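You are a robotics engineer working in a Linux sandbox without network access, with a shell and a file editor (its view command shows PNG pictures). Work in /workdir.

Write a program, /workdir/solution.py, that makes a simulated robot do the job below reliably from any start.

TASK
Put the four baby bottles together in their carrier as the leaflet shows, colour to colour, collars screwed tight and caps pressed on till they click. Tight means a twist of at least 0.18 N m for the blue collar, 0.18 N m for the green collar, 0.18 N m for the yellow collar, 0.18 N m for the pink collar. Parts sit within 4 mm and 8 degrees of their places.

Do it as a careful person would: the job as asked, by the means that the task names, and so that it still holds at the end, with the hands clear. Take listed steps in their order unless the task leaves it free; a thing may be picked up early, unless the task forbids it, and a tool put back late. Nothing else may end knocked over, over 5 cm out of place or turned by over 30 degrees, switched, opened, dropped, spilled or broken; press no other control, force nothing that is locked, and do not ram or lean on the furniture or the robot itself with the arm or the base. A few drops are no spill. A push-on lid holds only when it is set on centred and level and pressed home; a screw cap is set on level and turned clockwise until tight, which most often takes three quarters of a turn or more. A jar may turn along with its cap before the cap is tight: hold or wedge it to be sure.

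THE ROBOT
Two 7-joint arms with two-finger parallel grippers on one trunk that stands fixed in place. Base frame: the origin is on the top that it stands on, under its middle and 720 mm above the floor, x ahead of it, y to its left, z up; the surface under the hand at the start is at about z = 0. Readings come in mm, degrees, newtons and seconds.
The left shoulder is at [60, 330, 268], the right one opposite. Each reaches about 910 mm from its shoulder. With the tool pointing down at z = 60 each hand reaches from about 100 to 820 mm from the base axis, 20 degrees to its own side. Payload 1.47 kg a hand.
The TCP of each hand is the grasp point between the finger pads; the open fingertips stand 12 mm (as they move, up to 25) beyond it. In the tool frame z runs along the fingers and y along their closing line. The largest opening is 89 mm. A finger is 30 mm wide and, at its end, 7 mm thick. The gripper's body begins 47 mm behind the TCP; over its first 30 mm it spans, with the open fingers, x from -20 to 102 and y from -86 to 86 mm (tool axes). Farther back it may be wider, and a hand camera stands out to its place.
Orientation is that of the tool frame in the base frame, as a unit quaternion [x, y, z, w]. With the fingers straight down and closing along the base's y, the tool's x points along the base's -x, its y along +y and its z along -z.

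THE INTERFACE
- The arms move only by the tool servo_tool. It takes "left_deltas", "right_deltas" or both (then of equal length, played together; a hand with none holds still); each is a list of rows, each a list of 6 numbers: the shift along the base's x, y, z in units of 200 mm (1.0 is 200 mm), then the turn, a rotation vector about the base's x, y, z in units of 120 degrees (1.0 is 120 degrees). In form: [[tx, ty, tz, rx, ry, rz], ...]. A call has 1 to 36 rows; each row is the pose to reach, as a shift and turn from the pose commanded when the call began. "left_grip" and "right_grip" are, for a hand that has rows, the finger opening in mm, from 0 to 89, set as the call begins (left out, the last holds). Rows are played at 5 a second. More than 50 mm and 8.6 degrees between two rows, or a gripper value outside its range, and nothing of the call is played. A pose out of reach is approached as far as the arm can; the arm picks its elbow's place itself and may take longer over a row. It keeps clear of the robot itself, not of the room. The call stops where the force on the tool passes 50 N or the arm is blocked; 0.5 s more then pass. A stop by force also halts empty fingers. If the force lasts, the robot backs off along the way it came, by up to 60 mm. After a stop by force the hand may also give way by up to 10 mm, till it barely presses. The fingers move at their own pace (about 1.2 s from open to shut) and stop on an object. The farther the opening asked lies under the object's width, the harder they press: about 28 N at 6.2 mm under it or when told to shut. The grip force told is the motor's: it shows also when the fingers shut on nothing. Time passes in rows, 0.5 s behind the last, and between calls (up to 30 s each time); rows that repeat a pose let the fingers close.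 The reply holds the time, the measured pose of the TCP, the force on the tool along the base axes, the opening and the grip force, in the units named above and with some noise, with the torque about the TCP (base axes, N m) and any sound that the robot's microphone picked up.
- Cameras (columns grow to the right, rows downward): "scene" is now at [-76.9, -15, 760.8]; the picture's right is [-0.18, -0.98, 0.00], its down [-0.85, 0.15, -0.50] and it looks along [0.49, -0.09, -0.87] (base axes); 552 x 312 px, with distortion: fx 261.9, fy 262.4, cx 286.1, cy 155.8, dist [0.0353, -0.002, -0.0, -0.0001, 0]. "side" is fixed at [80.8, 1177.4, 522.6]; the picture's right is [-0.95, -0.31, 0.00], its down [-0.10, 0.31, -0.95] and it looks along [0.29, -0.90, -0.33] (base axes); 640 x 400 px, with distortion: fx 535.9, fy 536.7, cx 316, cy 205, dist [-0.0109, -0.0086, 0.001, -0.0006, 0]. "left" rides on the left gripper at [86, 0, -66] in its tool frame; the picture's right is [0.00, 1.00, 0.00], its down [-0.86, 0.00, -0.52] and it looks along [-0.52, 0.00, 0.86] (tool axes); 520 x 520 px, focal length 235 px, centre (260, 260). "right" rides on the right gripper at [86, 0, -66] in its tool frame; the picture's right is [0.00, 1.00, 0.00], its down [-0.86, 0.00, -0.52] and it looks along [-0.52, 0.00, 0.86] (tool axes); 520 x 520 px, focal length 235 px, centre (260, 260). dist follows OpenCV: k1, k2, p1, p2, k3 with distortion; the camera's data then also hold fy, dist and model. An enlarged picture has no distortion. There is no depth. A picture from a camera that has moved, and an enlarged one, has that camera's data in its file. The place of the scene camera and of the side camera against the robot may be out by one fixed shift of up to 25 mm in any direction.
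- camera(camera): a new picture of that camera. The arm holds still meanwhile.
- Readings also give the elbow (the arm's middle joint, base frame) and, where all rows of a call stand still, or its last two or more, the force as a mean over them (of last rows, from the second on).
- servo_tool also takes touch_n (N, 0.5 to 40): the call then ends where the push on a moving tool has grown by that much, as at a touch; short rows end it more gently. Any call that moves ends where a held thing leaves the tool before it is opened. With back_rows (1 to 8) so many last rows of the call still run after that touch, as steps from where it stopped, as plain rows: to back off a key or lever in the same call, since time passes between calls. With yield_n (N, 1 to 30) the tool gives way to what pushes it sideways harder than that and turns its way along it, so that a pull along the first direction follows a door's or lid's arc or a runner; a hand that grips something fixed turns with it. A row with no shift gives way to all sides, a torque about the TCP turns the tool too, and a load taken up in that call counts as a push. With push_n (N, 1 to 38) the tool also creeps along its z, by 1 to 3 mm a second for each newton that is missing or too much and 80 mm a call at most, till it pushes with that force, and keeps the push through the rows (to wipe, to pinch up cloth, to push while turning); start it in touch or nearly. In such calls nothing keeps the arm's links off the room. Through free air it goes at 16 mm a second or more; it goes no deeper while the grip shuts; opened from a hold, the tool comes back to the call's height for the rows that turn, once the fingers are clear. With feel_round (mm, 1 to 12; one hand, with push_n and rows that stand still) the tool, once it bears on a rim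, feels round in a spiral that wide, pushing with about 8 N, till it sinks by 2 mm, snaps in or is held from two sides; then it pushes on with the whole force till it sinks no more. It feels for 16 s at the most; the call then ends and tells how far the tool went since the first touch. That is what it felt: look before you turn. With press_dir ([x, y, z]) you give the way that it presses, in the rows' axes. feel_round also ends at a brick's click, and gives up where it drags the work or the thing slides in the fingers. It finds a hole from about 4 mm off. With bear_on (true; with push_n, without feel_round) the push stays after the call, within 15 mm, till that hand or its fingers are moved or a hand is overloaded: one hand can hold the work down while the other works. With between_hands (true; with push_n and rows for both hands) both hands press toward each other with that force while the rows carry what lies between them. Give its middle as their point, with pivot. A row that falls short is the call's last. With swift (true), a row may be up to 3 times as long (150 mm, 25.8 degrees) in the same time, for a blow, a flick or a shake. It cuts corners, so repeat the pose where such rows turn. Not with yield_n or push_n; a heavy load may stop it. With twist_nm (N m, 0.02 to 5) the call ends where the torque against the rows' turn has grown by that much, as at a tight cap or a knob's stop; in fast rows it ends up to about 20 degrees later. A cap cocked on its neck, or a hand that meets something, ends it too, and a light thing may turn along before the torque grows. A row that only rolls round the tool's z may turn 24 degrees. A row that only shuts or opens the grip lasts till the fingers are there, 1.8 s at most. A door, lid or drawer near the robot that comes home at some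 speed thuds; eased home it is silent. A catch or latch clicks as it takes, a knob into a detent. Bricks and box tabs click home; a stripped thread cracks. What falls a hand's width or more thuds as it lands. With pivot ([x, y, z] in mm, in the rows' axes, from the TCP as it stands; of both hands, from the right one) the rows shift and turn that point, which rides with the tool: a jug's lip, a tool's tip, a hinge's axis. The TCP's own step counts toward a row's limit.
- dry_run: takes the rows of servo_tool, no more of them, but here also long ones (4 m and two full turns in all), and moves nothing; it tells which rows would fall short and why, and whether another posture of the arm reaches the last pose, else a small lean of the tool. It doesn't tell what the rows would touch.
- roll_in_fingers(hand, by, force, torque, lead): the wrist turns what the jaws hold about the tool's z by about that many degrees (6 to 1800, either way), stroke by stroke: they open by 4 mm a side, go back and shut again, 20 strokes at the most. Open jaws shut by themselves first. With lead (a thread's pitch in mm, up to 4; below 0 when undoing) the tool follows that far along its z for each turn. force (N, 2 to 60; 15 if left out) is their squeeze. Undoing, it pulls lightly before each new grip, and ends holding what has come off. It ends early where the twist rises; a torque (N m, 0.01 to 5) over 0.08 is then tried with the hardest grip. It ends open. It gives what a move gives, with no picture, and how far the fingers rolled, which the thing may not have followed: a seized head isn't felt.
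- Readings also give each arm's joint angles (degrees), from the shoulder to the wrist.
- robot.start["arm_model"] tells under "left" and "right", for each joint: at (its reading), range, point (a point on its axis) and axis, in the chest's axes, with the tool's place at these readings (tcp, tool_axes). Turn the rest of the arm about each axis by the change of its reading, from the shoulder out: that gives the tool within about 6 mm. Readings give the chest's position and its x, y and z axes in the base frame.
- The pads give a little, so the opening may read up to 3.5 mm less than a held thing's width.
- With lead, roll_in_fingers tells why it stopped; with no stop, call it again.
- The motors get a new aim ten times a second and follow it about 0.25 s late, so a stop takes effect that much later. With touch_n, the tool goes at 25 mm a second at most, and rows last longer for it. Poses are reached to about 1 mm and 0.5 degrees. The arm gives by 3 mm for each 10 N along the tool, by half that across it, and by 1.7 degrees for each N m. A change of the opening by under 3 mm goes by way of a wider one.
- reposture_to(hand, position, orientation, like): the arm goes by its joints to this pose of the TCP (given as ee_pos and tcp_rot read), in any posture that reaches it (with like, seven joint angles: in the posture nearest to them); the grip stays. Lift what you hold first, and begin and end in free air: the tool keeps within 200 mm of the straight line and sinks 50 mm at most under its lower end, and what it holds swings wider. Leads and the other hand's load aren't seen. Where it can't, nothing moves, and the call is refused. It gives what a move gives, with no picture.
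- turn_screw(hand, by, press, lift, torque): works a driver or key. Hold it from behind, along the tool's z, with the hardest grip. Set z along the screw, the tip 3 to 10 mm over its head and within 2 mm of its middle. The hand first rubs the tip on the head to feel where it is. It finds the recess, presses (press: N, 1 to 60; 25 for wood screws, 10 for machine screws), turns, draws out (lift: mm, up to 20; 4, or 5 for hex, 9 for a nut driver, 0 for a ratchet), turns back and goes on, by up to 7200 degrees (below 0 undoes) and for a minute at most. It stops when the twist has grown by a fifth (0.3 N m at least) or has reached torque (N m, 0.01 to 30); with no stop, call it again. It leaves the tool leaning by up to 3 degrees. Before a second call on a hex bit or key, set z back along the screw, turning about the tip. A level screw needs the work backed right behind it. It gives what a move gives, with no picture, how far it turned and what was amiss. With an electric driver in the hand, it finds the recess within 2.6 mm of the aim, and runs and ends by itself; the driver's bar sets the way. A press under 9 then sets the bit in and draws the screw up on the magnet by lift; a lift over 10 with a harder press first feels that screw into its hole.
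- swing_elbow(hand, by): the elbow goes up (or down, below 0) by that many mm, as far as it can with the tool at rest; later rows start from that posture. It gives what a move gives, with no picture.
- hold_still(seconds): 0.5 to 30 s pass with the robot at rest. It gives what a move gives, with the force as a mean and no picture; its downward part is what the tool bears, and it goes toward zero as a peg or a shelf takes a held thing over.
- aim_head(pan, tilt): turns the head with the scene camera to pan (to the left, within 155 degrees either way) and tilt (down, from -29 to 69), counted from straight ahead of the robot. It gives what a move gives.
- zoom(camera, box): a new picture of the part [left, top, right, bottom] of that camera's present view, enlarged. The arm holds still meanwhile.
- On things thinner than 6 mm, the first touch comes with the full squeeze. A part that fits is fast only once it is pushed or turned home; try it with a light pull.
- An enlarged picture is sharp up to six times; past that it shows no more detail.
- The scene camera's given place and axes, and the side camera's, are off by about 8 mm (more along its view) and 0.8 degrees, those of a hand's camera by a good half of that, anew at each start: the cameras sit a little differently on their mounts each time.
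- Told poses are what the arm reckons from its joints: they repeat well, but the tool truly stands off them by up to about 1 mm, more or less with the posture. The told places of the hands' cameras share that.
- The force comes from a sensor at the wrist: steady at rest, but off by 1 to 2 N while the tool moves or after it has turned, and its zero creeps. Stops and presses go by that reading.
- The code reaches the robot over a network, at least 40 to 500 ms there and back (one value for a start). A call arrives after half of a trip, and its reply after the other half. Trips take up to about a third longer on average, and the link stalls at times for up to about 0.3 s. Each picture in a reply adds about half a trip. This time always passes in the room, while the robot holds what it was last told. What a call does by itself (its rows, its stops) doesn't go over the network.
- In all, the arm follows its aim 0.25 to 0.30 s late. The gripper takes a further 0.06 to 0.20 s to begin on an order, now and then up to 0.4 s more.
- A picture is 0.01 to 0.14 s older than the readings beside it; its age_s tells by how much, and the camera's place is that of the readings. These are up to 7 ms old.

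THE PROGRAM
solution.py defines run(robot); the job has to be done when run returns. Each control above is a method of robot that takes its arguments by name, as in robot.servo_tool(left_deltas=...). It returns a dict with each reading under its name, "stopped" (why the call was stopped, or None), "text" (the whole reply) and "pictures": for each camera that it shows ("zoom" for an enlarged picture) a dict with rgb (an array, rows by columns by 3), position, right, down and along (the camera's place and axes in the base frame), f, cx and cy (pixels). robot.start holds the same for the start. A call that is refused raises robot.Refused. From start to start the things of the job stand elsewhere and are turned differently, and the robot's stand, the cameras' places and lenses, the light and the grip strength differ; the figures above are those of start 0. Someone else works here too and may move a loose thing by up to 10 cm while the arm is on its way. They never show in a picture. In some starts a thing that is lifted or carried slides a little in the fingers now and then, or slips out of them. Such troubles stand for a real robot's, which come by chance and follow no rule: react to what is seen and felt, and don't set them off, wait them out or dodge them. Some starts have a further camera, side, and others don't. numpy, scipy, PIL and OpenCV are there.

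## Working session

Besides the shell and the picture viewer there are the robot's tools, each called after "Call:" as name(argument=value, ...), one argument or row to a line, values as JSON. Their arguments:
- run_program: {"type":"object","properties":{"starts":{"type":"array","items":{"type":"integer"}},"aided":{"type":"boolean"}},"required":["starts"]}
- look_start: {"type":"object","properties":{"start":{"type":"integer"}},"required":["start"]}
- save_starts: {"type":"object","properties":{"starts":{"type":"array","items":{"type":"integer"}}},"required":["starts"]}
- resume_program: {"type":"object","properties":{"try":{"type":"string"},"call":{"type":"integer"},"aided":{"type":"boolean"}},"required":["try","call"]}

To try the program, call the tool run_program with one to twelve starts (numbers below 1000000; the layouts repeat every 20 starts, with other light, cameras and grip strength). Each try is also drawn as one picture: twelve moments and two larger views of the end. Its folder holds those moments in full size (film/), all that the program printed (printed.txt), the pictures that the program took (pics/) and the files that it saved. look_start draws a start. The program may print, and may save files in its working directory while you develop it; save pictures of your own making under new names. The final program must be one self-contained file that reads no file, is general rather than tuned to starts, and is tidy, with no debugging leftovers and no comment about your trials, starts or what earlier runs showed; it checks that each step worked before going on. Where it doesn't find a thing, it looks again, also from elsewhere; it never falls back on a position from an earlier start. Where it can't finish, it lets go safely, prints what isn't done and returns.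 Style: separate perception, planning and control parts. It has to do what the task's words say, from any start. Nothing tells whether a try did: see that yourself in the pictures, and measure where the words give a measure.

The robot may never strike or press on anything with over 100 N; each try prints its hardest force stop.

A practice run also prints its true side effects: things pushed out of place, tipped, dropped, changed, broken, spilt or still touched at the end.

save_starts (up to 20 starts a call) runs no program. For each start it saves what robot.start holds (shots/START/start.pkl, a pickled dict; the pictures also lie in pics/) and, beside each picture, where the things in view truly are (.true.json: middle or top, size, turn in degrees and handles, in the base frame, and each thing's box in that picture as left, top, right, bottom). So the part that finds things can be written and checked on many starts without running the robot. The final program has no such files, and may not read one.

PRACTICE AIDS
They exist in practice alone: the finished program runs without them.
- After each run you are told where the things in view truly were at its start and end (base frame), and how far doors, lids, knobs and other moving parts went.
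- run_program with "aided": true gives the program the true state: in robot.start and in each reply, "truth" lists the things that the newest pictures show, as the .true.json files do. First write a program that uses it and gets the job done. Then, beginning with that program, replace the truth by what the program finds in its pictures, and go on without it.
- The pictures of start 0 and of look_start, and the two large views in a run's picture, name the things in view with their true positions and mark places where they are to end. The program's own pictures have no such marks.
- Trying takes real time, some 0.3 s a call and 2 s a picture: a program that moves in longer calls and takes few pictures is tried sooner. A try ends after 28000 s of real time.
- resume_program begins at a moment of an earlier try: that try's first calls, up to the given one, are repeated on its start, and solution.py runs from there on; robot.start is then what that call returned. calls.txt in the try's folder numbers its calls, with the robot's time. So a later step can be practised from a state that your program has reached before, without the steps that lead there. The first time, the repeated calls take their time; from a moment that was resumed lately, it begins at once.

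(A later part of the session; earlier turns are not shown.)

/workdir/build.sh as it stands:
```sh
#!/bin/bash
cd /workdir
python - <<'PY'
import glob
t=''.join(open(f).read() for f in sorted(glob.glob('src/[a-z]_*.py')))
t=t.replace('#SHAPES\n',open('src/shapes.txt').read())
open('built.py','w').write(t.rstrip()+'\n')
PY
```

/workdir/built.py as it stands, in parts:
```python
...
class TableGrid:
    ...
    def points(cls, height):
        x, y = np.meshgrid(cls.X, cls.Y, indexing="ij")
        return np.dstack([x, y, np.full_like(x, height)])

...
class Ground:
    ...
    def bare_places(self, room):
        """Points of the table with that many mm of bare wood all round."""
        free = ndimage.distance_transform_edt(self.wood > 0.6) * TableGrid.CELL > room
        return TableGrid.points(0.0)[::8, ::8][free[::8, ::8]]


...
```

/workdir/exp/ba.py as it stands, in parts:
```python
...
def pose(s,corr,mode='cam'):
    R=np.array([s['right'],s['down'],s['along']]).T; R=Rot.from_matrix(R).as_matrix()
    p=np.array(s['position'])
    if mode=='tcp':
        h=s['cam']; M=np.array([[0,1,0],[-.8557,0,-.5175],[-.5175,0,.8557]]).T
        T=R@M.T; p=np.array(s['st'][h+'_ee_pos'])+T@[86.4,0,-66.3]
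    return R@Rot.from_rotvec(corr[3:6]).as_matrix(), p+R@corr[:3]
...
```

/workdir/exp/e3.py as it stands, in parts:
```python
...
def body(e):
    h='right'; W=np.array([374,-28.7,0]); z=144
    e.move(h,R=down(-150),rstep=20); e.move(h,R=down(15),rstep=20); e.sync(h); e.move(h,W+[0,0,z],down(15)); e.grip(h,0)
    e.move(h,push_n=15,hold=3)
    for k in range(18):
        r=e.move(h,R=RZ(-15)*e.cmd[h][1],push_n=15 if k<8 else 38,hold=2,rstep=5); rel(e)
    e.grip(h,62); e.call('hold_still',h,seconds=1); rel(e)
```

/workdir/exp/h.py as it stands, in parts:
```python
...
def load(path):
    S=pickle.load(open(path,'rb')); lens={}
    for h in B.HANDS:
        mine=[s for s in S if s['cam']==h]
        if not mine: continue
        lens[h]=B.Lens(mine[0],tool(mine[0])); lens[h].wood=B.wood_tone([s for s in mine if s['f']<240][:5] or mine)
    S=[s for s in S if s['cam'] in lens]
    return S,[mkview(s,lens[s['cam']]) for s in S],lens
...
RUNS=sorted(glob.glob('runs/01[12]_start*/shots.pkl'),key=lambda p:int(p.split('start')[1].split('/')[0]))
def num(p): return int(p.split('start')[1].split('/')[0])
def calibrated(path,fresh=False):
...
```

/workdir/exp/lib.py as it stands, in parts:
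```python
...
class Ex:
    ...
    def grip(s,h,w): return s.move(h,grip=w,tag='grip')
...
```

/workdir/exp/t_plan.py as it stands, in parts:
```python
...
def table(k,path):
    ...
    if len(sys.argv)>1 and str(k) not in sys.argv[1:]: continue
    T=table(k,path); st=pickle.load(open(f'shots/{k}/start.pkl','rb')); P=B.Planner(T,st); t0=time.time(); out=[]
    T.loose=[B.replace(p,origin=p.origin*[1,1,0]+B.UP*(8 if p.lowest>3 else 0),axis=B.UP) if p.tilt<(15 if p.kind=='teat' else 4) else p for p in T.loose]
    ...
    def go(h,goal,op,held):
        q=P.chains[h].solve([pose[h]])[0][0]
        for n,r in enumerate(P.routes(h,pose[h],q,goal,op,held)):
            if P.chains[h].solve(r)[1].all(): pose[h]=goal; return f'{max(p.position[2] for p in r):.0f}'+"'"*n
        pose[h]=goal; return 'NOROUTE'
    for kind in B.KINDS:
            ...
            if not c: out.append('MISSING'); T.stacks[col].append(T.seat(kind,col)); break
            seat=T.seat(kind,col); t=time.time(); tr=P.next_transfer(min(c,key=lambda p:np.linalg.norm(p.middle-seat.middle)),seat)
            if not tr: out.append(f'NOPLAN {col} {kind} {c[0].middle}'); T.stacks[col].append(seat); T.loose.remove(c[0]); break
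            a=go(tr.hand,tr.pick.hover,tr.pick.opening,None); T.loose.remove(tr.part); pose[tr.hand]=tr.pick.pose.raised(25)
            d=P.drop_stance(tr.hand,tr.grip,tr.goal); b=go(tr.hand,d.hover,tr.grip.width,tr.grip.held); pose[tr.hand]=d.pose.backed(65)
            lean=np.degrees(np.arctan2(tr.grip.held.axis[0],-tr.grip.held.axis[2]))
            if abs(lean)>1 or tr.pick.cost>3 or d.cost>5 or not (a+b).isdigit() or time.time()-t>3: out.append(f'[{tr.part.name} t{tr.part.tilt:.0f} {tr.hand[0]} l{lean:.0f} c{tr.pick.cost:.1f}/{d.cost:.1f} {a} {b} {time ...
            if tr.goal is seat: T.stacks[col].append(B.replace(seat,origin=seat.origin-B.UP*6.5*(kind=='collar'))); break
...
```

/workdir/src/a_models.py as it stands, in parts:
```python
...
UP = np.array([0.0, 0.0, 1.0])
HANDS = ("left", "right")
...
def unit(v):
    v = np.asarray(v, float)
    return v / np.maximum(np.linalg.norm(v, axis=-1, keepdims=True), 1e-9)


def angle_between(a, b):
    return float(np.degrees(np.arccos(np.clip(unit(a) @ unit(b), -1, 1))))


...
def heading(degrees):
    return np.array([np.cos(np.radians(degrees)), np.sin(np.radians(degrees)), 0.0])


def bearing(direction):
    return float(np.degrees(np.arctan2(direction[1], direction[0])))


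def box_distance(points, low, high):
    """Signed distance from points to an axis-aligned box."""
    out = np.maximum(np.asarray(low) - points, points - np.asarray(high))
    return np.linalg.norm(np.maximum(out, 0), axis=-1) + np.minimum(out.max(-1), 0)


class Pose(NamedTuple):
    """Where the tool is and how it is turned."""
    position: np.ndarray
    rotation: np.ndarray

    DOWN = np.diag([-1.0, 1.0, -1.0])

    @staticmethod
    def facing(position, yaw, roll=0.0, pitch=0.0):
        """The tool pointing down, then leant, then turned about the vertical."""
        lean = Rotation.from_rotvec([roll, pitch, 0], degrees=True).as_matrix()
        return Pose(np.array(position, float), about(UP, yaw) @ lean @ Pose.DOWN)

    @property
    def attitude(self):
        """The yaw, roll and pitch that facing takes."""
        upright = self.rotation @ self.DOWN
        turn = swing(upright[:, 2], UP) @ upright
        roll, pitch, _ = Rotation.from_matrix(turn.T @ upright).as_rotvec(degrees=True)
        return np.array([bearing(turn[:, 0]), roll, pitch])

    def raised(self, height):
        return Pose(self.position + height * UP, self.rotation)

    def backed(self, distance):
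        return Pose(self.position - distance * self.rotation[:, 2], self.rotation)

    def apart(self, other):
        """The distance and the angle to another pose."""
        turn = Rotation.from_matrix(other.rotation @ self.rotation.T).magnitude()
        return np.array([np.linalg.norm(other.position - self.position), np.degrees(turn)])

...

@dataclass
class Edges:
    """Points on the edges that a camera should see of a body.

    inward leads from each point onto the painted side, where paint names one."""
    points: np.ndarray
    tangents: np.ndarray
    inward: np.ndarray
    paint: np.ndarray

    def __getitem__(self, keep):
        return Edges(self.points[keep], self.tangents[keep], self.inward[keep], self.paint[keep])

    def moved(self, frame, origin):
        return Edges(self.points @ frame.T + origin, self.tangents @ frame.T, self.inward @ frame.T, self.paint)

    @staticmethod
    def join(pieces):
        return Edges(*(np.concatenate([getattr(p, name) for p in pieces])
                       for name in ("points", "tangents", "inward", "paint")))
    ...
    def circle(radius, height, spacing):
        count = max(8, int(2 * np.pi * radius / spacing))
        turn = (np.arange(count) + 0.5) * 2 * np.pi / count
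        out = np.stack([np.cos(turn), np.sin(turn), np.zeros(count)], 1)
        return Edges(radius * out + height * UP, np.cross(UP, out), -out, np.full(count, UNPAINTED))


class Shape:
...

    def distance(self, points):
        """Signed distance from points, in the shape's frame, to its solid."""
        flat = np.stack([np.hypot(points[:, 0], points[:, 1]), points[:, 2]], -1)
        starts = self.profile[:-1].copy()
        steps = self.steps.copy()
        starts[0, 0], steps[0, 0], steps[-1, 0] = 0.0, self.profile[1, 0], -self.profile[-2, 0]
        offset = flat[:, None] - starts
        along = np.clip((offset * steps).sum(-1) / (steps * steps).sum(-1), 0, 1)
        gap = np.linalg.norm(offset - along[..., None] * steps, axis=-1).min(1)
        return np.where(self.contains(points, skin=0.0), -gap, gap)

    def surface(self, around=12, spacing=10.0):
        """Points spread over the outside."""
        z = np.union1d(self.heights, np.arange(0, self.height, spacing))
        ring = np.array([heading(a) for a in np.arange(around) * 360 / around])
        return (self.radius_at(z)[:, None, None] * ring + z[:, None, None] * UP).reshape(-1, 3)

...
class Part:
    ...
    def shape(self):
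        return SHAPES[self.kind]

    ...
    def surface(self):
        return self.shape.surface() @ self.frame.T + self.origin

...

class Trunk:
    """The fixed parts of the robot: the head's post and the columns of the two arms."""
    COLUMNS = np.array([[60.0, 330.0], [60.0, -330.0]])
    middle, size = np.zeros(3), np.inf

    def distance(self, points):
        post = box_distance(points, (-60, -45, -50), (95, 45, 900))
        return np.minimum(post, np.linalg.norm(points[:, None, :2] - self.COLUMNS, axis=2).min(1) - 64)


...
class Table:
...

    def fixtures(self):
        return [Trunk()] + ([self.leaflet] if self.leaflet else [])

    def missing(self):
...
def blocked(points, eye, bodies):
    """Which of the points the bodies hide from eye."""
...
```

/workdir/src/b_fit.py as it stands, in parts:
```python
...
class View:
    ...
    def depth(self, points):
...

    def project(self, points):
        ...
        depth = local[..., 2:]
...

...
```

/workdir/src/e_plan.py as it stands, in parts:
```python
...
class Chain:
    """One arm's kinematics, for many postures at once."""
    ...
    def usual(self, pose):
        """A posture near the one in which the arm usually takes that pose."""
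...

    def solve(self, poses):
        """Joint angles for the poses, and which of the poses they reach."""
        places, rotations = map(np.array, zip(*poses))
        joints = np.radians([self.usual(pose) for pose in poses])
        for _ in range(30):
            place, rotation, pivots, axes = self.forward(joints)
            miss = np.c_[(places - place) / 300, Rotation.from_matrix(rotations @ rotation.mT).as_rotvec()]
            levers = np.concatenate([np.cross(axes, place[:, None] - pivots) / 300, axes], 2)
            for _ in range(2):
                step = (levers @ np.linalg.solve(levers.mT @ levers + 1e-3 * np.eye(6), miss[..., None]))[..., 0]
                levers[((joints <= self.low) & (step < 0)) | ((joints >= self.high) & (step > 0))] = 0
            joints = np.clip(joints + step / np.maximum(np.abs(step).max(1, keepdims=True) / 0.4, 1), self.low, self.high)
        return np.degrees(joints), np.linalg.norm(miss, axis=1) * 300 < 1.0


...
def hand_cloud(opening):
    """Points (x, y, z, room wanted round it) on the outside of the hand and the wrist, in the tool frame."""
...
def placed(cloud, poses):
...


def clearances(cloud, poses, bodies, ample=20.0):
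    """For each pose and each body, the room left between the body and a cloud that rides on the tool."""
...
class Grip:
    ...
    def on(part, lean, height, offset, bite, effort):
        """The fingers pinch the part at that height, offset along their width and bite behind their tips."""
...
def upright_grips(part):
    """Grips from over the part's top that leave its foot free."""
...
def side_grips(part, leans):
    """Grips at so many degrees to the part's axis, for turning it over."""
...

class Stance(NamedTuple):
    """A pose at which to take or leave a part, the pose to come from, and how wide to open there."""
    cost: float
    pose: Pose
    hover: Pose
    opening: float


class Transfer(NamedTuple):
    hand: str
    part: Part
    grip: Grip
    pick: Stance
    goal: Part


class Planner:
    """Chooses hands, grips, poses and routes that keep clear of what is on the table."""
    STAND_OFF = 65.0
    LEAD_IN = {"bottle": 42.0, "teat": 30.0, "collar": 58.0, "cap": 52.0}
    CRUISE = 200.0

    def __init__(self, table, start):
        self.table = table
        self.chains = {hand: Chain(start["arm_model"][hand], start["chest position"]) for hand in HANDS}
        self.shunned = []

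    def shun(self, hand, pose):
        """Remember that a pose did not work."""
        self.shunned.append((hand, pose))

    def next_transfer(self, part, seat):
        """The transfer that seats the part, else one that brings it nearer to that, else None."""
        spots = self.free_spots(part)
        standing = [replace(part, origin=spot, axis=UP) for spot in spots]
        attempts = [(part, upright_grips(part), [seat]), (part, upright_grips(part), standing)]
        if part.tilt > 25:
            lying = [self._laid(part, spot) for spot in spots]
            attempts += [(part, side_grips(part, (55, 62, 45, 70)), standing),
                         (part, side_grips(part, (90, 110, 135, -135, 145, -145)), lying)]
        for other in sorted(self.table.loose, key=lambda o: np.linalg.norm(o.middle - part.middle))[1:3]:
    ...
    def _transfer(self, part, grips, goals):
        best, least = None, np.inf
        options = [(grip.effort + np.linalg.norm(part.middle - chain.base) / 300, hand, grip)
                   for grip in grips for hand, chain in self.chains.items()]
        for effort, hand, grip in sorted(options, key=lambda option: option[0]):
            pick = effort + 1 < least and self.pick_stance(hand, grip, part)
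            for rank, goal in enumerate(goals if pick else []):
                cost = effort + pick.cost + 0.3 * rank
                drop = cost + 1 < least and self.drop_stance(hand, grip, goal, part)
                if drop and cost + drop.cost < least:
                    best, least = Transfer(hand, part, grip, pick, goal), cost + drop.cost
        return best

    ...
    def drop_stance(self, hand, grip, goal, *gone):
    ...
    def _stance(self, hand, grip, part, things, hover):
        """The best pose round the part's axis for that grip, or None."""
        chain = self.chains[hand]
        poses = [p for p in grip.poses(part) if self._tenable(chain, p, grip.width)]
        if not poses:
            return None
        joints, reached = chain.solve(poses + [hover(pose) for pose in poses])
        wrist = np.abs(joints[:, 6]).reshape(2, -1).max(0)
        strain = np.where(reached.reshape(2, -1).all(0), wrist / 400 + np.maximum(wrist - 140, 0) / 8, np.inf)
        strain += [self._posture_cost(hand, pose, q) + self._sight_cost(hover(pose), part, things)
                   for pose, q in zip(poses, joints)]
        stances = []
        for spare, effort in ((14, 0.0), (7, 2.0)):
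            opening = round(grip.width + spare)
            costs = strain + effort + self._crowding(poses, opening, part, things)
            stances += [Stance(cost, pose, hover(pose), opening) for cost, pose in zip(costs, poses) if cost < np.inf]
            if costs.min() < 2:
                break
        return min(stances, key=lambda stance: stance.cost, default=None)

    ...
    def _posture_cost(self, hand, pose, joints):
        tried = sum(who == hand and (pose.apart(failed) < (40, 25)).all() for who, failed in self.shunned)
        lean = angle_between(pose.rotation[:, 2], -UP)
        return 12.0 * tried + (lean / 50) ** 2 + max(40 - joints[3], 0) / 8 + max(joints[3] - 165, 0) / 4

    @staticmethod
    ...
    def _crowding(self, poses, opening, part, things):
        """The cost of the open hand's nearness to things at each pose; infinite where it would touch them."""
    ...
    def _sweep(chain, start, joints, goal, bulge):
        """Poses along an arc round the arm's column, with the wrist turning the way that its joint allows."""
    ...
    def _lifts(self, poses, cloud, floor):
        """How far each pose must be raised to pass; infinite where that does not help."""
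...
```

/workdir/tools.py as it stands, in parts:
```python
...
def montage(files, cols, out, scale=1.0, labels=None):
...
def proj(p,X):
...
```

```bash
cd /workdir && python - <<'E'
p='src/e_plan.py'; t=open(p).read()
t=t.replace('''        return np.degrees(joints), np.linalg.norm(miss, axis=1) * 300 < 1.0
''','''        forearms = np.linspace(pivots[:, 3], pivots[:, 5], 8)
        clear = Trunk().post_distance(forearms).min(0) > 70
        return np.degrees(joints), clear & (np.linalg.norm(miss, axis=1) * 300 < 1.0)
''')
t=t.replace('''        return 12.0 * tried + (lean / 50) ** 2 + max(40 - joints[3], 0) / 8 + max(joints[3] - 165, 0) / 4
''','''        stretched, folded, twisted = max(40 - joints[3], 0), max(joints[3] - 165, 0), max(abs(joints[2]) - 25, 0)
        return 12.0 * tried + (lean / 50) ** 2 + stretched / 8 + folded / 4 + twisted / 8
''')
t=t.replace('''        stances = []
        for spare, effort in ((14, 0.0), (7, 2.0)):
            opening = round(grip.width + spare)
            costs = strain + effort + self._crowding(poses, opening, part, things)
''','''        stances = []
        for spare, effort in ((14, 0.0), (7, 2.0)):
            opening = round(grip.width + spare)
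            boxed_in = clearances(hand_cloud(opening), [hover(pose) for pose in poses], self.table.fixtures()).min(1) < 3
            costs = np.where(boxed_in, np.inf, strain + effort + self._crowding(poses, opening, part, things))
''')
t=t.replace('''        options = [(grip.effort + np.linalg.norm(part.middle - chain.base) / 300, hand, grip)
''','''        options = [(grip.effort + np.linalg.norm(part.middle - chain.base) / 150, hand, grip)
''')
open(p,'w').write(t)
p='src/a_models.py'; t=open(p).read()
t=t.replace('''    def distance(self, points):
        post = box_distance(points, (-60, -45, -50), (95, 45, 900))
        return np.minimum(post, np.linalg.norm(points[:, None, :2] - self.COLUMNS, axis=2).min(1) - 64)
''','''    @staticmethod
    def post_distance(points):
        return box_distance(points, (-60, -45, -50), (95, 45, 900))

    def distance(self, points):
        columns = np.linalg.norm(points[:, None, :2] - self.COLUMNS, axis=2).min(1) - 64
        return np.minimum(self.post_distance(points), columns)
''')
open(p,'w').write(t)
p='exp/t_plan.py'; t=open(p).read()
t=t.replace("""        pose[h]=goal; return 'NOROUTE'""","""        print('  NOROUTE',h,pose[h].position,pose[h].attitude,q,'->',goal.position,goal.attitude,[ (np.isinf(P._lifts(sw,B.hand_cloud(round(op)),200)).nonzero()[0], (~P.chains[h].solve(sw)[1]).nonzero()[0],len(sw)) for sw in [P._sweep(P.chains[h],pose[h],q,goal,b) for b in (0,-120)]])
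        pose[h]=goal; return 'NOROUTE'""")
open(p,'w').write(t)
E
sed -i 's/Trunk().post_distance/Trunk.post_distance/' src/e_plan.py
cat > exp/tp.sh <<'E'
cd /workdir; ./build.sh; export OMP_NUM_THREADS=1 OPENBLAS_NUM_THREADS=1; (timeout 550 python exp/t_plan.py 0 1 2 3 4 5 7 8 > /tmp/o1 2>&1 &  timeout 550 python exp/t_plan.py 9 10 11 12 14 15 17 > /tmp/o2 2>&1; wait); cat /tmp/o1 /tmp/o2
E
bash exp/tp.sh | cut -c1-400
```

```text
0 7s [teat t0 l l-28 c1.9/1.7 212 181 1s] [pink collar t0 r l-28 c1.7/0.3 213 215 1s]
1 15s [blue bottle t90 l l90 c0.0/0.7 205 83 1s ->[296. 636.  26.]] [blue bottle t90 l l62 c1.4/1.6 202 98 7s ->[264. 732.  55.]] [teat t0 l l-28 c0.3/1.7 216 196 2s] [teat t0 l l-10 c1.4/1.0 212 179 1s] [yellow collar t0 r l-10 c0.7/0.1 204 212 1s]
  NOROUTE left [ 333.83 -151.67  213.57] [120.   0. -10.] [60.36 25.45 -0.   83.85  0.07 80.7   0.34] -> [ 84.6  159.86  97.63] [135.  -0. -28.] [(array([ 9, 10, 11, 12, 13, 14]), array([], dtype=int64), 16), (array([ 8,  9, 10, 11, 12]), array([], dtype=int64), 21)]
2 10s [teat t0 l l-10 c0.7/1.0 215 195 1s] [teat t0 l l-28 c2.1/1.7 NOROUTE 181 3s] [teat t0 l l-28 c0.3/1.7 209 190 1s] [blue collar t0 r l-20 c0.7/0.2 350 220 1s]
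3 8s [teat t0 l l-10 c0.7/1.0 213 195 1s] [teat t0 l l-20 c1.1/1.5 212 196 1s] [teat t0 l l-20 c0.3/1.5 212 196 1s] [blue collar t0 r l-10 c2.6/0.0 208 213 1s]
  NOROUTE left [382.08 456.19  81.63] [-165.    0.   62.] [  66.04 -110.   -110.88  175.     10.84  -88.36 -112.56] -> [456.   476.   184.86] [-165.    0.    0.] [(array([0, 1]), array([0, 1]), 8), (array([0, 1, 2, 3, 4]), array([0, 1, 2, 3, 5]), 10)]
4 22s [blue bottle t88 l l90 c0.2/0.7 206 83 2s ->[424. 412.  26.]] [blue bottle t90 l l62 c0.9/1.6 202 93 9s ->[456. 476.  55.]] [blue bottle t0 l l0 c0.0/0.0 NOROUTE 187 1s] [teat t0 l l-28 c0.6/1.7 212 196 2s] [teat t0 l l-28 c0.3/1.7 212 181 1s] [green collar t0 r l-20 c1.0/0.2 205 221 1s] [yellow collar t0 r l-28 c7.0/0.3 205 214 2s] [pink collar t0 r l-20 c1.1/0.2 205 214 1s] [green cap t0 r
5 8s [teat t0 l l-28 c1.2/1.7 212 181 2s] [blue collar t0 r l-10 c1.0/0.1 207 218 1s] [yellow cap t0 r l-20 c2.4/0.2 218 227 1s]
7 9s [yellow bottle t91 l l55 c0.6/1.2 203 115 3s ->[392. 636.  55.]] [teat t0 l l-10 c0.6/1.0 213 195 1s] [green cap t0 r l-10 c1.3/0.1 218 222 1s]
  NOROUTE left [180. 560. 350.] [-118.    0.    0.] [-62.47 -42.45   0.01 132.51   0.01  89.95  -0.46] -> [-22.97 168.72 186.1 ] [ 45.  -0. -10.] [(array([13, 14, 15, 16]), array([], dtype=int64), 18), (array([17, 18, 19, 20, 21]), array([], dtype=int64), 23)]
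  NOROUTE left [-14.98 176.7  147.09] [ 45.  -0. -10.] [118.79 -53.76   0.81 169.79  -2.14  73.61 -15.  ] -> [ 233.86 -147.03  172.28] [135.   0. -10.] [(array([ 2,  3,  4,  5,  6,  7,  8,  9, 10, 11]), array([ 4,  5,  6,  7,  8,  9, 10, 11, 12, 13, 14]), 16), (array([ 3,  4,  5,  6,  7,  8,  9, 10, 11, 12, 13, 14, 15, 16]), array([11, 12, 13, 14, 15, 16, 17, 18]), 20)]
  NOROUTE right [ 119.32 -146.3    52.43] [-120.   -0.  -10.] [ 71.04 -28.6   -0.65 174.9    2.18  43.56   8.79] -> [248.95  92.09 197.3 ] [-120.   -0.  -10.] [(array([2, 3, 4, 5]), array([], dtype=int64), 12), (array([10, 11]), array([], dtype=int64), 17)]
8 14s [pink bottle t0 l l-10 c2.1/0.1 NOROUTE NOROUTE 3s] [teat t0 l l-10 c0.1/1.0 218 195 1s] [teat t0 l l-28 c0.7/1.7 214 195 1s] [teat t0 l l-28 c1.4/1.7 209 190 1s] [blue collar t0 r l-10 c6.1/0.1 350 NOROUTE 3s] [yellow collar t0 r l-10 c1.5/0.0 204 214 1s] [pink collar t0 r l-10 c0.9/0.0 207 216 1s]
  NOROUTE left [364.8  473.82  86.35] [-150.   -0.   62.] [-112.95 -110.    113.82  175.     -5.72  -89.    111.29] -> [424.   508.   184.86] [-150.    0.    0.] [(array([0, 1]), array([0, 1]), 8), (array([0, 1, 2, 3, 4]), array([0, 1, 2, 3, 4, 5]), 10)]
  NOROUTE left [396.8  473.82  86.35] [-150.   -0.   62.] [-111.95 -100.64  111.54  175.     -7.49  -83.04  103.81] -> [456.   508.   184.86] [-150.    0.    0.] [(array([0]), array([], dtype=int64), 8), (array([0, 1, 2, 3, 4]), array([1, 2]), 10)]
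9 24s [green bottle t45 l l62 c1.8/1.8 206 137 8s ->[424. 508.  55.]] [green bottle t0 l l0 c0.0/0.0 NOROUTE 185 1s] [blue bottle t91 l l90 c0.9/0.7 206 83 2s ->[424. 508.  26.]] [blue bottle t90 l l62 c0.7/2.3 202 98 5s ->[456. 508.  55.]] [blue bottle t0 l l0 c0.0/0.0 NOROUTE 187 1s] [teat t0 l l-10 c0.4/1.0 212 194 1s] [teat t0 l l-28 c2.2/1.7 213 196 2s] [blue collar t0 r l-20 c0.2/0.2 350 214
10 8s [teat t48 l l10 c1.8/1.0 212 187 1s] [teat t0 l l-28 c0.3/1.7 213 196 2s] [blue collar t0 r l-10 c1.0/0.1 207 212 1s] [yellow collar t0 r l10 c2.1/0.1 209 220 1s] [pink collar t0 r l-10 c2.6/0.1 206 212 1s]
  NOROUTE left [410.54 487.25  70.67] [-165.   -0.   70.] [  91.64  -67.26 -139.9   167.93  -24.82  -85.7   -57.76] -> [488.   508.   184.86] [-150.    0.    0.] [(array([0]), array([], dtype=int64), 9), (array([0, 1, 2, 3, 4]), array([2, 3]), 11)]
11 10s [blue bottle t90 l l70 c0.6/2.0 206 90 4s ->[488. 508.  55.]] [blue bottle t0 l l0 c0.0/0.0 NOROUTE 170 1s] [teat t0 l l-10 c0.6/1.0 213 194 1s] [teat t0 l l-10 c0.1/1.0 213 194 1s]
  NOROUTE left [ 69.94 193.99 148.51] [135.   0. -20.] [ 73.82 -54.19  -2.91 169.74   6.77  82.31  25.52] -> [ 297.88 -157.93  173.69] [120.   0. -20.] [(array([3, 4, 5, 6, 7, 8]), array([ 4,  5,  6,  7,  8,  9, 10]), 17), (array([10, 11, 12, 13]), array([12]), 21)]
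12 8s [pink bottle t0 l l-20 c2.2/0.2 350 NOROUTE 2s] [teat t0 l l-20 c0.8/1.5 212 191 1s] [blue cap t0 r l10 c0.7/0.0 210 222 0s]
  NOROUTE left [ 375.74 -304.57  192.95] [120.   0.   0.] [63.49 60.47  0.24 30.65 -0.21 88.59  3.61] -> [542.96 319.14 184.86] [180.   0.   0.] [(array([], dtype=int64), array([0]), 25), (array([], dtype=int64), array([0]), 29)]
14 8s [green bottle t0 l l0 c0.0/0.0 NOROUTE 192 1s] [teat t0 l l10 c0.1/1.0 212 193 1s] [blue collar t0 r l-10 c1.8/0.1 213 218 1s] [pink collar t0 r l-28 c2.0/0.3 214 230 1s]
  NOROUTE left [396.8  505.82 102.35] [-150.   -0.   62.] [-148.04  -50.07  125.31  173.69   -3.5   -84.67   43.  ] -> [456.   540.   184.86] [-150.    0.    0.] [(array([0]), array([], dtype=int64), 8), (array([0, 1, 2, 3, 4]), array([1, 2]), 10)]
15 17s [green bottle t90 l l62 c0.4/1.6 213 114 10s ->[456. 540.  55.]] [green bottle t0 l l0 c0.0/0.0 NOROUTE 180 1s] [teat t0 l l-10 c0.1/1.0 213 194 1s] [yellow collar t0 r l-10 c0.1/0.0 205 212 1s] [yellow cap t8 r l-20 c0.3/0.2 218 224 1s] [pink cap t0 r l0 c3.0/0.0 222 226 1s]
  NOROUTE left [372.56 552.56  92.48] [-135.    0.   70.] [-134.43  -76.6   126.57  172.52   17.52  -77.79   75.3 ] -> [424.   604.   184.86] [-150.    0.    0.] [(array([0]), array([], dtype=int64), 9), (array([0, 1, 2, 3, 4]), array([1, 2, 5]), 10)]
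17 25s [pink bottle t89 l l110 c5.0/1.6 350 184 5s ->[392. 508.  26.]] [pink bottle t90 l l70 c0.6/2.0 200 112 11s ->[424. 604.  55.]] [pink bottle t0 l l0 c0.0/0.0 NOROUTE 262 1s] [teat t0 l l-28 c2.6/1.7 212 181 1s] [yellow collar t0 r l-20 c1.3/0.2 205 214 1s]
```

```bash
cd /workdir && cat > exp/v12.py <<'E'
from h import *
S,V,lens,c=calibrated([p for p in RUNS if num(p)==8][0])
ims=[]
def box(im,v,lo,hi,col):
    import itertools
    P=np.array(list(itertools.product(*zip(lo,hi))),float)
    for i in range(8):
        for j in range(i):
            if (P[i]!=P[j]).sum()==1:
                L=np.linspace(P[i],P[j],60); L=L[v.depth(L)>20]
                for p in v.project(L):
                    if abs(p).max()<2000: cv2.circle(im,(int(p[0]),int(p[1])),0,col,-1)
for s,v in zip(S,V):
    if s['tag'] in('survey2','survey3') :
        im=v.rgb.copy(); box(im,v,(-60,-45,0),(95,45,500),(255,0,0)); ims.append(im)
tools.montage(ims,2,'view/post.png',scale=1.0)
E
python exp/v12.py
```

```text
(no output)
```

View /workdir/view/post.png

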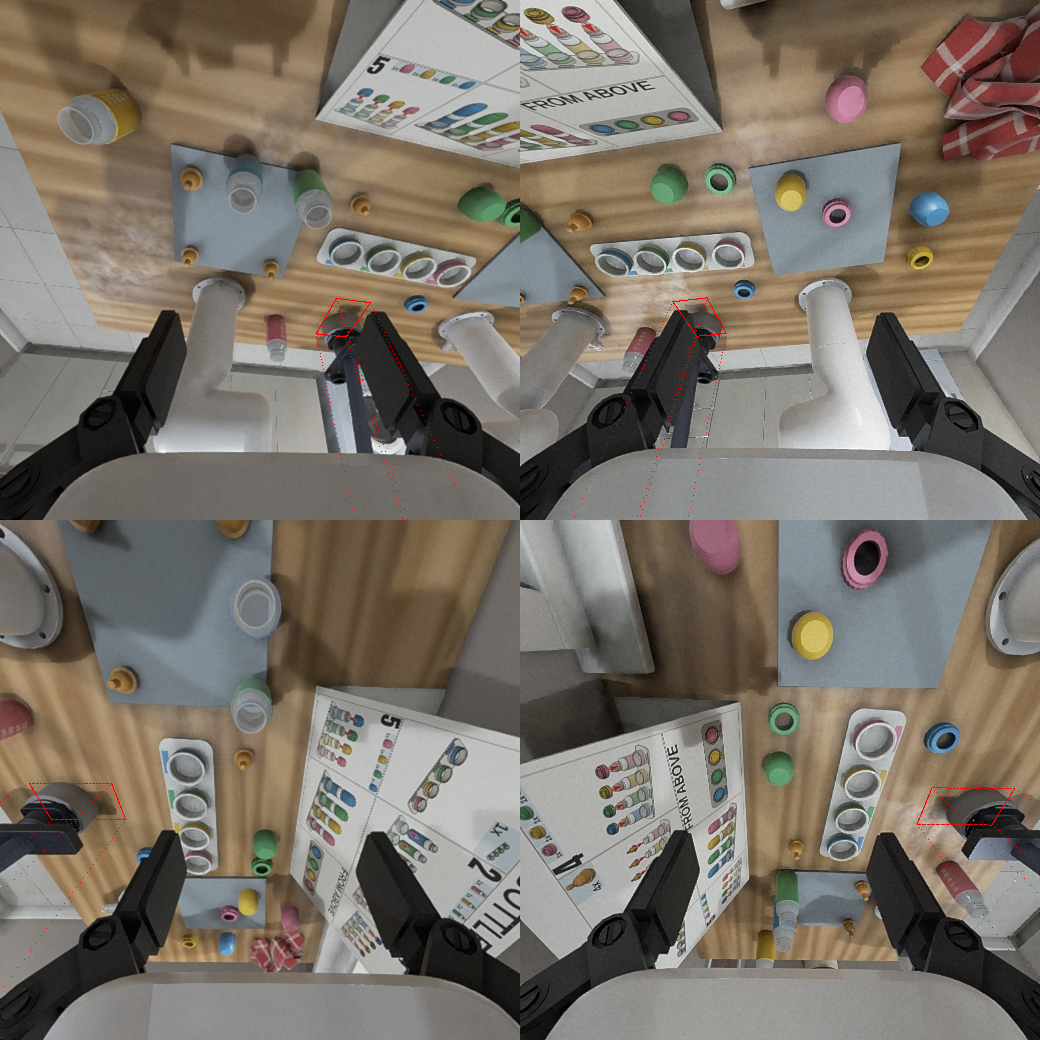

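```bash
cd /workdir && python - <<'E'
p='src/a_models.py'; t=open(p).read()
a=t.index('class Trunk:'); b=t.index('@dataclass\nclass Table:')
t=t[:a]+'''@dataclass
class Trunk:
    """What one hand must avoid of the robot: the head's post, both arms' columns, the other arm's shoulder."""
    hand: str

    COLUMNS = np.array([[60.0, 330.0], [60.0, -330.0]])
    middle, size = np.zeros(3), np.inf

    @staticmethod
    def post_distance(points):
        return box_distance(points, (-60, -45, -50), (95, 45, 900))

    def distance(self, points):
        columns = np.linalg.norm(points[:, None, :2] - self.COLUMNS, axis=2)
        shoulder = np.maximum(columns[:, 1 - HANDS.index(self.hand)] - 135, 170 - points[:, 2])
        return np.min([self.post_distance(points), columns.min(1) - 64, shoulder], axis=0)


'''+t[b:]
t=t.replace('''    def fixtures(self):
        return [Trunk()] + ([self.leaflet] if self.leaflet else [])
''','''    def fixtures(self, hand):
        return [Trunk(hand)] + ([self.leaflet] if self.leaflet else [])
''')
open(p,'w').write(t)

p='src/e_plan.py'; t=open(p).read()
a=t.index('class Stance(NamedTuple):')
t=t[:a]+'''class Stance(NamedTuple):
    """A pose at which to take or leave a part, and how wide to open there."""
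    cost: float
    pose: Pose
    opening: float


class Transfer(NamedTuple):
    hand: str
    part: Part
    grip: Grip
    pick: Stance
    goal: Part


STAND_OFF = 65.0
LEAD_IN = {"bottle": 42.0, "teat": 30.0, "collar": 58.0, "cap": 52.0}


class GripPlanner:
    """Chooses hands, grips and poses that keep clear of what is on the table."""

    def __init__(self, table, chains):
        self.table, self.chains = table, chains
        self.shunned = []

    def shun(self, hand, pose):
        """Remember that a pose did not work."""
        self.shunned.append((hand, pose))

    def next_transfer(self, part, seat):
        """The transfer that seats the part, else one that brings it nearer to that, else None."""
        spots = self.free_spots(part)
        standing = [replace(part, origin=spot, axis=UP) for spot in spots]
        attempts = [(part, upright_grips(part), [seat]), (part, upright_grips(part), standing)]
        if part.tilt > 25:
            lying = [self._laid(part, spot) for spot in spots]
            attempts += [(part, side_grips(part, (55, 62, 45)), standing),
                         (part, side_grips(part, (90, 110, 135, -135, 145, -145)), lying)]
        for other in sorted(self.table.loose, key=lambda o: np.linalg.norm(o.middle - part.middle))[1:3]:
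            aside = [replace(other, origin=spot, axis=UP) for spot in spots]
            attempts.append((other, [*upright_grips(other), *side_grips(other, (55, 62))], aside))
        return next(filter(None, (self.transfer(*attempt) for attempt in attempts)), None)

    @staticmethod
    def _laid(part, spot):
        """The part on its side at spot, with its top toward the nearer arm."""
        axis = unit(np.r_[Trunk.COLUMNS[int(spot[1] < 0)], 0] - spot)
        return replace(part, origin=spot + part.shape.radius * UP - part.shape.height / 2 * axis, axis=axis)

    def free_spots(self, part, count=10):
        """Bare places with room round them, handy for the arms and not far from the part."""
        spots = self.table.ground.bare_places(35)
        bodies = self.table.things(part) + self.table.fixtures("left")
        room = np.min([body.distance(spots + 10 * UP) for body in bodies], axis=0)
        reach = np.linalg.norm(spots[:, None, :2] - Trunk.COLUMNS, axis=2)
        cost = (np.abs(reach.min(1) - 470) + 2 * np.maximum(reach.max(1) - 680, 0) * (part.tilt < 25)
                + 0.3 * np.linalg.norm(spots - part.middle, axis=1) + 3 * np.maximum(90 - room, 0)
                + np.maximum(np.abs(spots[:, 1]) - 500, 0))
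        chosen = []
        for k in np.argsort(cost):
            if room[k] > 50 and len(chosen) < count and all(np.linalg.norm(spots[k] - c) > 70 for c in chosen):
                chosen.append(spots[k])
        return chosen

    def transfer(self, part, grips, goals):
        """The best way to bring the part to one of the goals with one of the grips, or None."""
        best, least = None, np.inf
        options = [(grip.effort + np.linalg.norm(part.middle - chain.base) / 300, hand, grip)
                   for grip in grips for hand, chain in self.chains.items()]
        for effort, hand, grip in sorted(options, key=lambda option: option[0]):
            pick = effort + 0.5 < least and self.stance(hand, grip, part, part)
            for rank, goal in enumerate(goals if pick else []):
                cost = effort + pick.cost + 0.3 * rank
                drop = cost + 0.5 < least and self.stance(hand, grip, goal, part)
                if drop and cost + drop.cost < least:
                    best, least = Transfer(hand, part, grip, pick, goal), cost + drop.cost
        return best

    def stance(self, hand, grip, part, *gone):
        """The best pose round the part's axis for that grip, with a way in and a way out, or None."""
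        chain, things, fixtures = self.chains[hand], self.table.things(*gone), self.table.fixtures(hand)
        poses = [pose for pose in grip.poses(part) if self._tenable(chain, pose, grip.width)]
        if not poses:
            return None
        ways = [pose.backed(STAND_OFF) for pose in poses] + [pose.raised(LEAD_IN[part.kind]) for pose in poses]
        joints, reached = chain.solve(poses + ways)
        strain = np.where(reached, self._strain(joints), np.inf).reshape(3, -1).max(0)
        strain += [self._doubt(hand, pose) + self._sight_cost(pose.backed(STAND_OFF), part, things) for pose in poses]
        stances = []
        for spare, effort in ((14, 0.0), (7, 2.0)):
            opening = round(grip.width + spare)
            open_ways = clearances(hand_cloud(opening), ways, things + fixtures).min(1).reshape(2, -1).min(0) > 2
            costs = np.where(open_ways, strain + effort + self._crowding(poses, opening, part, things + fixtures), np.inf)
            stances += [Stance(cost, pose, opening) for cost, pose in zip(costs, poses) if cost < np.inf]
            if costs.min() < 2:
                break
        return min(stances, key=lambda stance: stance.cost, default=None)

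    @staticmethod
    def _tenable(chain, pose, width):
        """Whether the hand stays over the table, leans no more than it can, and is near enough to its arm."""
        cloud = hand_cloud(round(width))
        return (angle_between(pose.rotation[:, 2], -UP) < 66 and (placed(cloud, [pose])[0, :, 2] - cloud[:, 3]).min() > 0
                and np.linalg.norm(pose.backed(247).position - chain.pivots[1]) < 730)

    @staticmethod
    def _strain(joints):
        """The cost of each posture's nearness to the arm's limits."""
        swivel, elbow, wrist = np.abs(joints[:, [2, 3, 6]]).T
        return wrist / 400 + np.maximum([swivel - 25, 40 - elbow, 2 * (elbow - 168), wrist - 140], 0).sum(0) / 8

    def _doubt(self, hand, pose):
        tried = sum(who == hand and (pose.apart(failed) < (40, 25)).all() for who, failed in self.shunned)
        return 12.0 * tried + (angle_between(pose.rotation[:, 2], -UP) / 50) ** 2

    @staticmethod
    def _sight_cost(hover, part, things):
        """How much the things beside the part hide of it and of what it stands on."""
        line = np.linspace(part.middle * [1, 1, 0] + 10 * UP, part.middle, 6)
        eye = hover.position + hover.rotation @ [86, 0, -66]
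        beside = [t for t in things if isinstance(t, Part) and 30 < np.linalg.norm((t.middle - part.middle)[:2]) < 130]
        return 3.0 * blocked(line, eye, beside).mean()

    def _crowding(self, poses, opening, part, bodies):
        """The cost of the open hand's nearness to the bodies at each pose; infinite where it would touch them."""
        cloud = hand_cloud(opening)
        room = clearances(cloud, poses, bodies)
        points = placed(cloud, poses)
        sunk = np.maximum(self.table.ground.height(points) - points[..., 2], 0).max(1)
        cost = (np.maximum(10 - room, 0) ** 2).sum(1) / 20 + sunk / 4
        return np.where((room.min(1) > 0) & (clearances(cloud, poses[:1], [part]) > -1).all(), cost, np.inf)


class RoutePlanner:
    """Finds ways for a hand, and what it holds, round its arm's column and over the things on the table."""
    CRUISE = 200.0

    def __init__(self, table, chains):
        self.table, self.chains = table, chains
        self.random = np.random.default_rng(0)

    def routes(self, hand, start, joints, goal, opening, held):
        """Lists of poses that lead from start to goal clear of everything, the plainest first."""
        chain, cloud = self.chains[hand], hand_cloud(round(opening))
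        if held:
            cloud = np.r_[cloud, np.pad(held.surface(), ((0, 0), (0, 1)), constant_values=3.0)]
        floor = 0.0 if held or (start.apart(goal) < (60, 20)).all() else self.CRUISE
        first, last = self._polar(chain, start, joints), self._polar(chain, goal, chain.usual(goal))
        for vias in self._detours(first, last):
            sweep = self._sweep(chain, [first, *vias, last])
            lifts = self._lifts(hand, sweep, cloud, floor)
            if lifts is not None:
                route = [pose.raised(lift) for pose, lift in zip(sweep, lifts)]
                if chain.solve(route[1:])[1].all():
                    yield route + [goal]

    @staticmethod
    def _polar(chain, pose, joints):
        """The pose as azimuth, radius and height about the arm's column, yaw against the azimuth, roll and pitch."""
        offset, (yaw, roll, pitch) = pose.position - chain.base, pose.attitude
        azimuth, wrist = bearing(offset), 180 + chain.side * joints[6]
        return np.array([azimuth, np.hypot(*offset[:2]), offset[2], wrist + (yaw - azimuth - wrist + 180) % 360 - 180, roll, pitch])

    def _detours(self, first, last):
        """Sets of poses to pass through: a straight line, then arcs, then ones drawn at random."""
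        thirds = np.linspace(first, last, 4)[1:3]
        least = min(first[1], last[1], 260)
        sag = 0.9 * thirds[:, 1].mean() * (1 - np.cos(np.radians(first[0] - last[0]) / 2))
        for inward in (sag, sag + 60, sag + 140, 0, -80):
            yield [np.r_[via[0], max(via[1] - inward, least), via[2:]] for via in thirds]
        for _ in range(150):
            ends = [first + self.random.uniform(0, 0.6) * (last - first), last + self.random.uniform(0, 0.6) * (first - last)]
            yield [np.r_[end[0], self.random.uniform(least, max(end[1], 330)), end[2:] + self.random.normal(0, [20, 35, 3, 3])]
                   for end in ends]

    @staticmethod
    def _sweep(chain, knots):
        steps = [knots[0]]
        for a, b in zip(knots, knots[1:]):
            length = np.linalg.norm([np.radians(b[0] - a[0]) * max(a[1], b[1]), *(b - a)[1:3]])
            steps += list(np.linspace(a, b, 2 + int(max(length / 28, np.abs(b - a)[3:].max() / 12)))[1:])
        return [Pose.facing(chain.base + radius * heading(azimuth) + height * UP, azimuth + yaw, roll, pitch)
                for azimuth, radius, height, yaw, roll, pitch in steps]

    def _lifts(self, hand, poses, cloud, floor):
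        """How far to raise each pose so that the way rises once and falls once; None where that does not help."""
        things, fixtures = self.table.things(), self.table.fixtures(hand)
        if clearances(cloud, [pose.raised(150) for pose in poses[1:]], fixtures[:1]).min() < -1:
            return None
        points = placed(cloud, poses)
        ground = self.table.ground.height(points) if self.table.ground else 0.0
        lifts = np.maximum((ground + 20 + cloud[:, 3] - points[..., 2]).max(1), [floor - p.position[2] for p in poses]).clip(0)
        wanted = np.r_[[12.0] * len(things), np.minimum(clearances(cloud, poses[:1], fixtures)[0] - 1, 0)]
        unsure = np.arange(len(poses))
        for _ in range(15):
            unsure = unsure[(clearances(cloud, [poses[k].raised(lifts[k]) for k in unsure], things + fixtures) < wanted).any(1)]
            if not len(unsure):
                rising, falling = np.maximum.accumulate(lifts), np.maximum.accumulate(lifts[::-1])[::-1]
                return ndimage.maximum_filter1d(np.minimum(rising, falling), 3)
            lifts[unsure] += 15
        return None
'''
open(p,'w').write(t)

p='exp/t_plan.py'; t=open(p).read()
t=t.replace("P=B.Planner(T,st);","C={h:B.Chain(st['arm_model'][h],st['chest position']) for h in B.HANDS}; P=B.GripPlanner(T,C); RP=B.RoutePlanner(T,C);")
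a=t.index('        for n,r in enumerate'); b=t.index("        pose[h]=goal; return 'NOROUTE'")
t=t[:a]+'''        t=time.time()
        for r in RP.routes(h,pose[h],q,goal,op,held):
            pose[h]=goal; return f'{max(p.position[2] for p in r):.0f}'+("'" if time.time()-t>1.5 else '')
        print('  NOROUTE',h,pose[h].position,pose[h].attitude,q,'->',goal.position,goal.attitude)
'''+t[b:]
t=t.replace("tr.pick.hover","tr.pick.pose.backed(65)").replace("P.drop_stance(tr.hand,tr.grip,tr.goal)","P.stance(tr.hand,tr.grip,tr.goal)").replace("d.hover","d.pose.raised(B.LEAD_IN[tr.goal.kind])")
t=t.replace("if abs(lean)>1 or","if abs(lean)>11 or")
open(p,'w').write(t)
E
bash exp/tp.sh | cut -c1-420
```

```text
0 15s [teat t0 l l-28 c1.1/1.7 212 181 3s] [pink collar t0 r l-28 c0.9/0.3 213 217 3s]
  NOROUTE left [234.33   0.42 102.92] [62.18  0.    0.  ] [ 62.1   -6.39   0.01 146.96  -0.01  39.43 -55.7 ] -> [247.22 -52.42  87.94] [ 52.53  31.79 -31.58]
1 47s [blue bottle t90 l l90 c0.0/0.1 206 178 2s ->[232.  -4.  26.]] [blue bottle t90 l l55 c0.9/2.7 NOROUTE 213 32s ->[488. 188.  55.]] [teat t0 l l-20 c0.7/1.5 215 195 3s]
2 15s [teat t0 l l-28 c1.4/1.7 214 181 3s] [teat t0 l l-20 c0.9/1.5 209 191 2s] [blue collar t0 r l-20 c0.2/0.2 350 221 2s]
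3 13s [teat t0 l l-20 c0.3/1.5 212 196 3s] [teat t0 l l-20 c0.3/1.5 236 223 2s] [blue collar t0 r l-20 c0.2/0.2 209 214 2s]
4 32s [blue bottle t88 l l90 c0.2/0.9 207 83 3s ->[520. 412.  26.]] [blue bottle t90 l l62 c0.7/2.1 200 114 11s ->[552. 508.  55.]] [teat t0 l l-28 c0.3/1.7 212 196 3s] [teat t0 l l-20 c1.1/1.5 212 181 2s] [green collar t0 r l-20 c0.3/0.2 207 218 2s] [yellow collar t0 r l-28 c6.3/0.3 210 219 3s] [pink collar t0 r l-20 c0.4/0.2 207 214 2s]
5 14s [teat t0 l l-28 c0.4/1.7 212 188 3s] [yellow cap t0 r l-28 c0.3/0.3 218 224 3s]
7 14s [yellow bottle t91 l l55 c0.6/1.6 204 115 4s ->[552. 508.  55.]]
  NOROUTE left [180. 560. 350.] [-118.    0.    0.] [-62.47 -42.45   0.01 132.51   0.01  89.95  -0.46] -> [-22.97 168.72 186.1 ] [ 45.  -0. -10.]
  NOROUTE left [-14.98 176.7  147.09] [ 45.  -0. -10.] [118.79 -53.76   0.81 169.79  -2.14  73.61 -15.  ] -> [ 233.86 -147.03  172.28] [135.   0. -10.]
8 21s [pink bottle t0 l l-10 c1.3/0.1 NOROUTE NOROUTE 4s] [teat t0 l l-28 c0.3/1.7 214 196 3s] [teat t0 l l-28 c0.6/1.7 209 188 2s] [blue collar t0 r l-10 c5.3/0.1 350 213 4s]
9 34s [green bottle t45 l l62 c0.4/1.6 205 143 12s ->[552. 444.  55.]] [blue bottle t91 l l90 c0.9/0.9 207 83 3s ->[488. 508.  26.]] [blue bottle t90 l l62 c0.7/1.6 202 114 4s ->[552. 444.  55.]] [teat t0 l l-28 c1.5/1.7 213 196 3s]
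10 14s [teat t0 l l-20 c0.7/1.5 213 196 3s]
11 20s [blue bottle t90 l l90 c0.1/0.7 206 83 3s ->[456. 508.  26.]] [blue bottle t90 l l62 c0.8/1.8 202 98 7s ->[456. 572.  55.]]
12 13s [pink bottle t0 l l-20 c1.5/0.2 350 174 2s] [teat t0 l l-20 c0.2/1.5 212 189 2s]
14 14s [pink collar t0 r l-28 c1.3/0.3 213 230 3s]
15 22s [green bottle t90 l l55 c0.6/1.5 211 128 11s ->[456. -68.  55.]] [pink cap t0 r l0 c3.0/0.0 219 220 1s]
17 27s [pink bottle t89 l l110 c5.0/0.5 350 115 6s ->[ 424. -100.   26.]] [pink bottle t90 l l62 c1.2/2.2 202 137 9s ->[ 520. -196.   55.]] [teat t0 l l-28 c1.8/1.7 212 181 2s] [yellow collar t0 r l-20 c0.6/0.2 209 214 2s]
```

```bash
cd /workdir && cat > exp/v13.py <<'E'
from h import *
def grid(im,proj,k):
    for z in range(0,800,100):
        for p in proj(np.array([[x,0,z] for x in range(-100,101,5)],float)):
            if np.isfinite(p).all() and abs(p).max()<3000: cv2.circle(im,(int(p[0]*k),int(p[1]*k)),1,(255,0,0),-1)
    for x in (-100,-50,0,50,100):
        for p in proj(np.array([[x,0,z] for z in range(0,800,8)],float)):
            if np.isfinite(p).all() and abs(p).max()<3000: cv2.circle(im,(int(p[0]*k),int(p[1]*k)),1,(0,255,0) if x==0 else (255,255,0),-1)
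ims=[]
for k in range(20):
    st=pickle.load(open(f'shots/{k}/start.pkl','rb'))
    if 'side' in st['pictures']:
        p=st['pictures']['side']; print(k,np.round(p['position']))
        if len(ims)<4 and k>0:
            im=cv2.resize(p['rgb'],None,fx=2,fy=2); grid(im,lambda X:tools.proj(p,X),2); c=(tools.proj(p,[[0,0,300]])[0]*2).astype(int); x=int(np.clip(c[0]-200,0,880)); ims.append(im[:,x:x+400])
tools.montage(ims,4,'view/post.png',scale=.9)
E
python exp/v13.py
```

```text
0 [  81. 1177.  523.]
1 [ 79. 966. 463.]
2 [ 291. -966.  521.]
3 [ 88. 890. 371.]
4 [ 168. -880.  531.]
5 [135. 721. 487.]
6 [ -175. -1352.   396.]
7 [ 307. 1042.  398.]
8 [ 482. -957.  347.]
9 [ 238. 1030.  416.]
10 [  50. -968.  486.]
11 [139. 837. 407.]
12 [531. 880. 499.]
13 [  13. 1165.  572.]
14 [  -89. -1050.   452.]
15 [  66. -888.  428.]
16 [ 117. -902.  528.]
17 [  30. -913.  422.]
18 [584. 915. 328.]
19 [582. 854. 378.]
```

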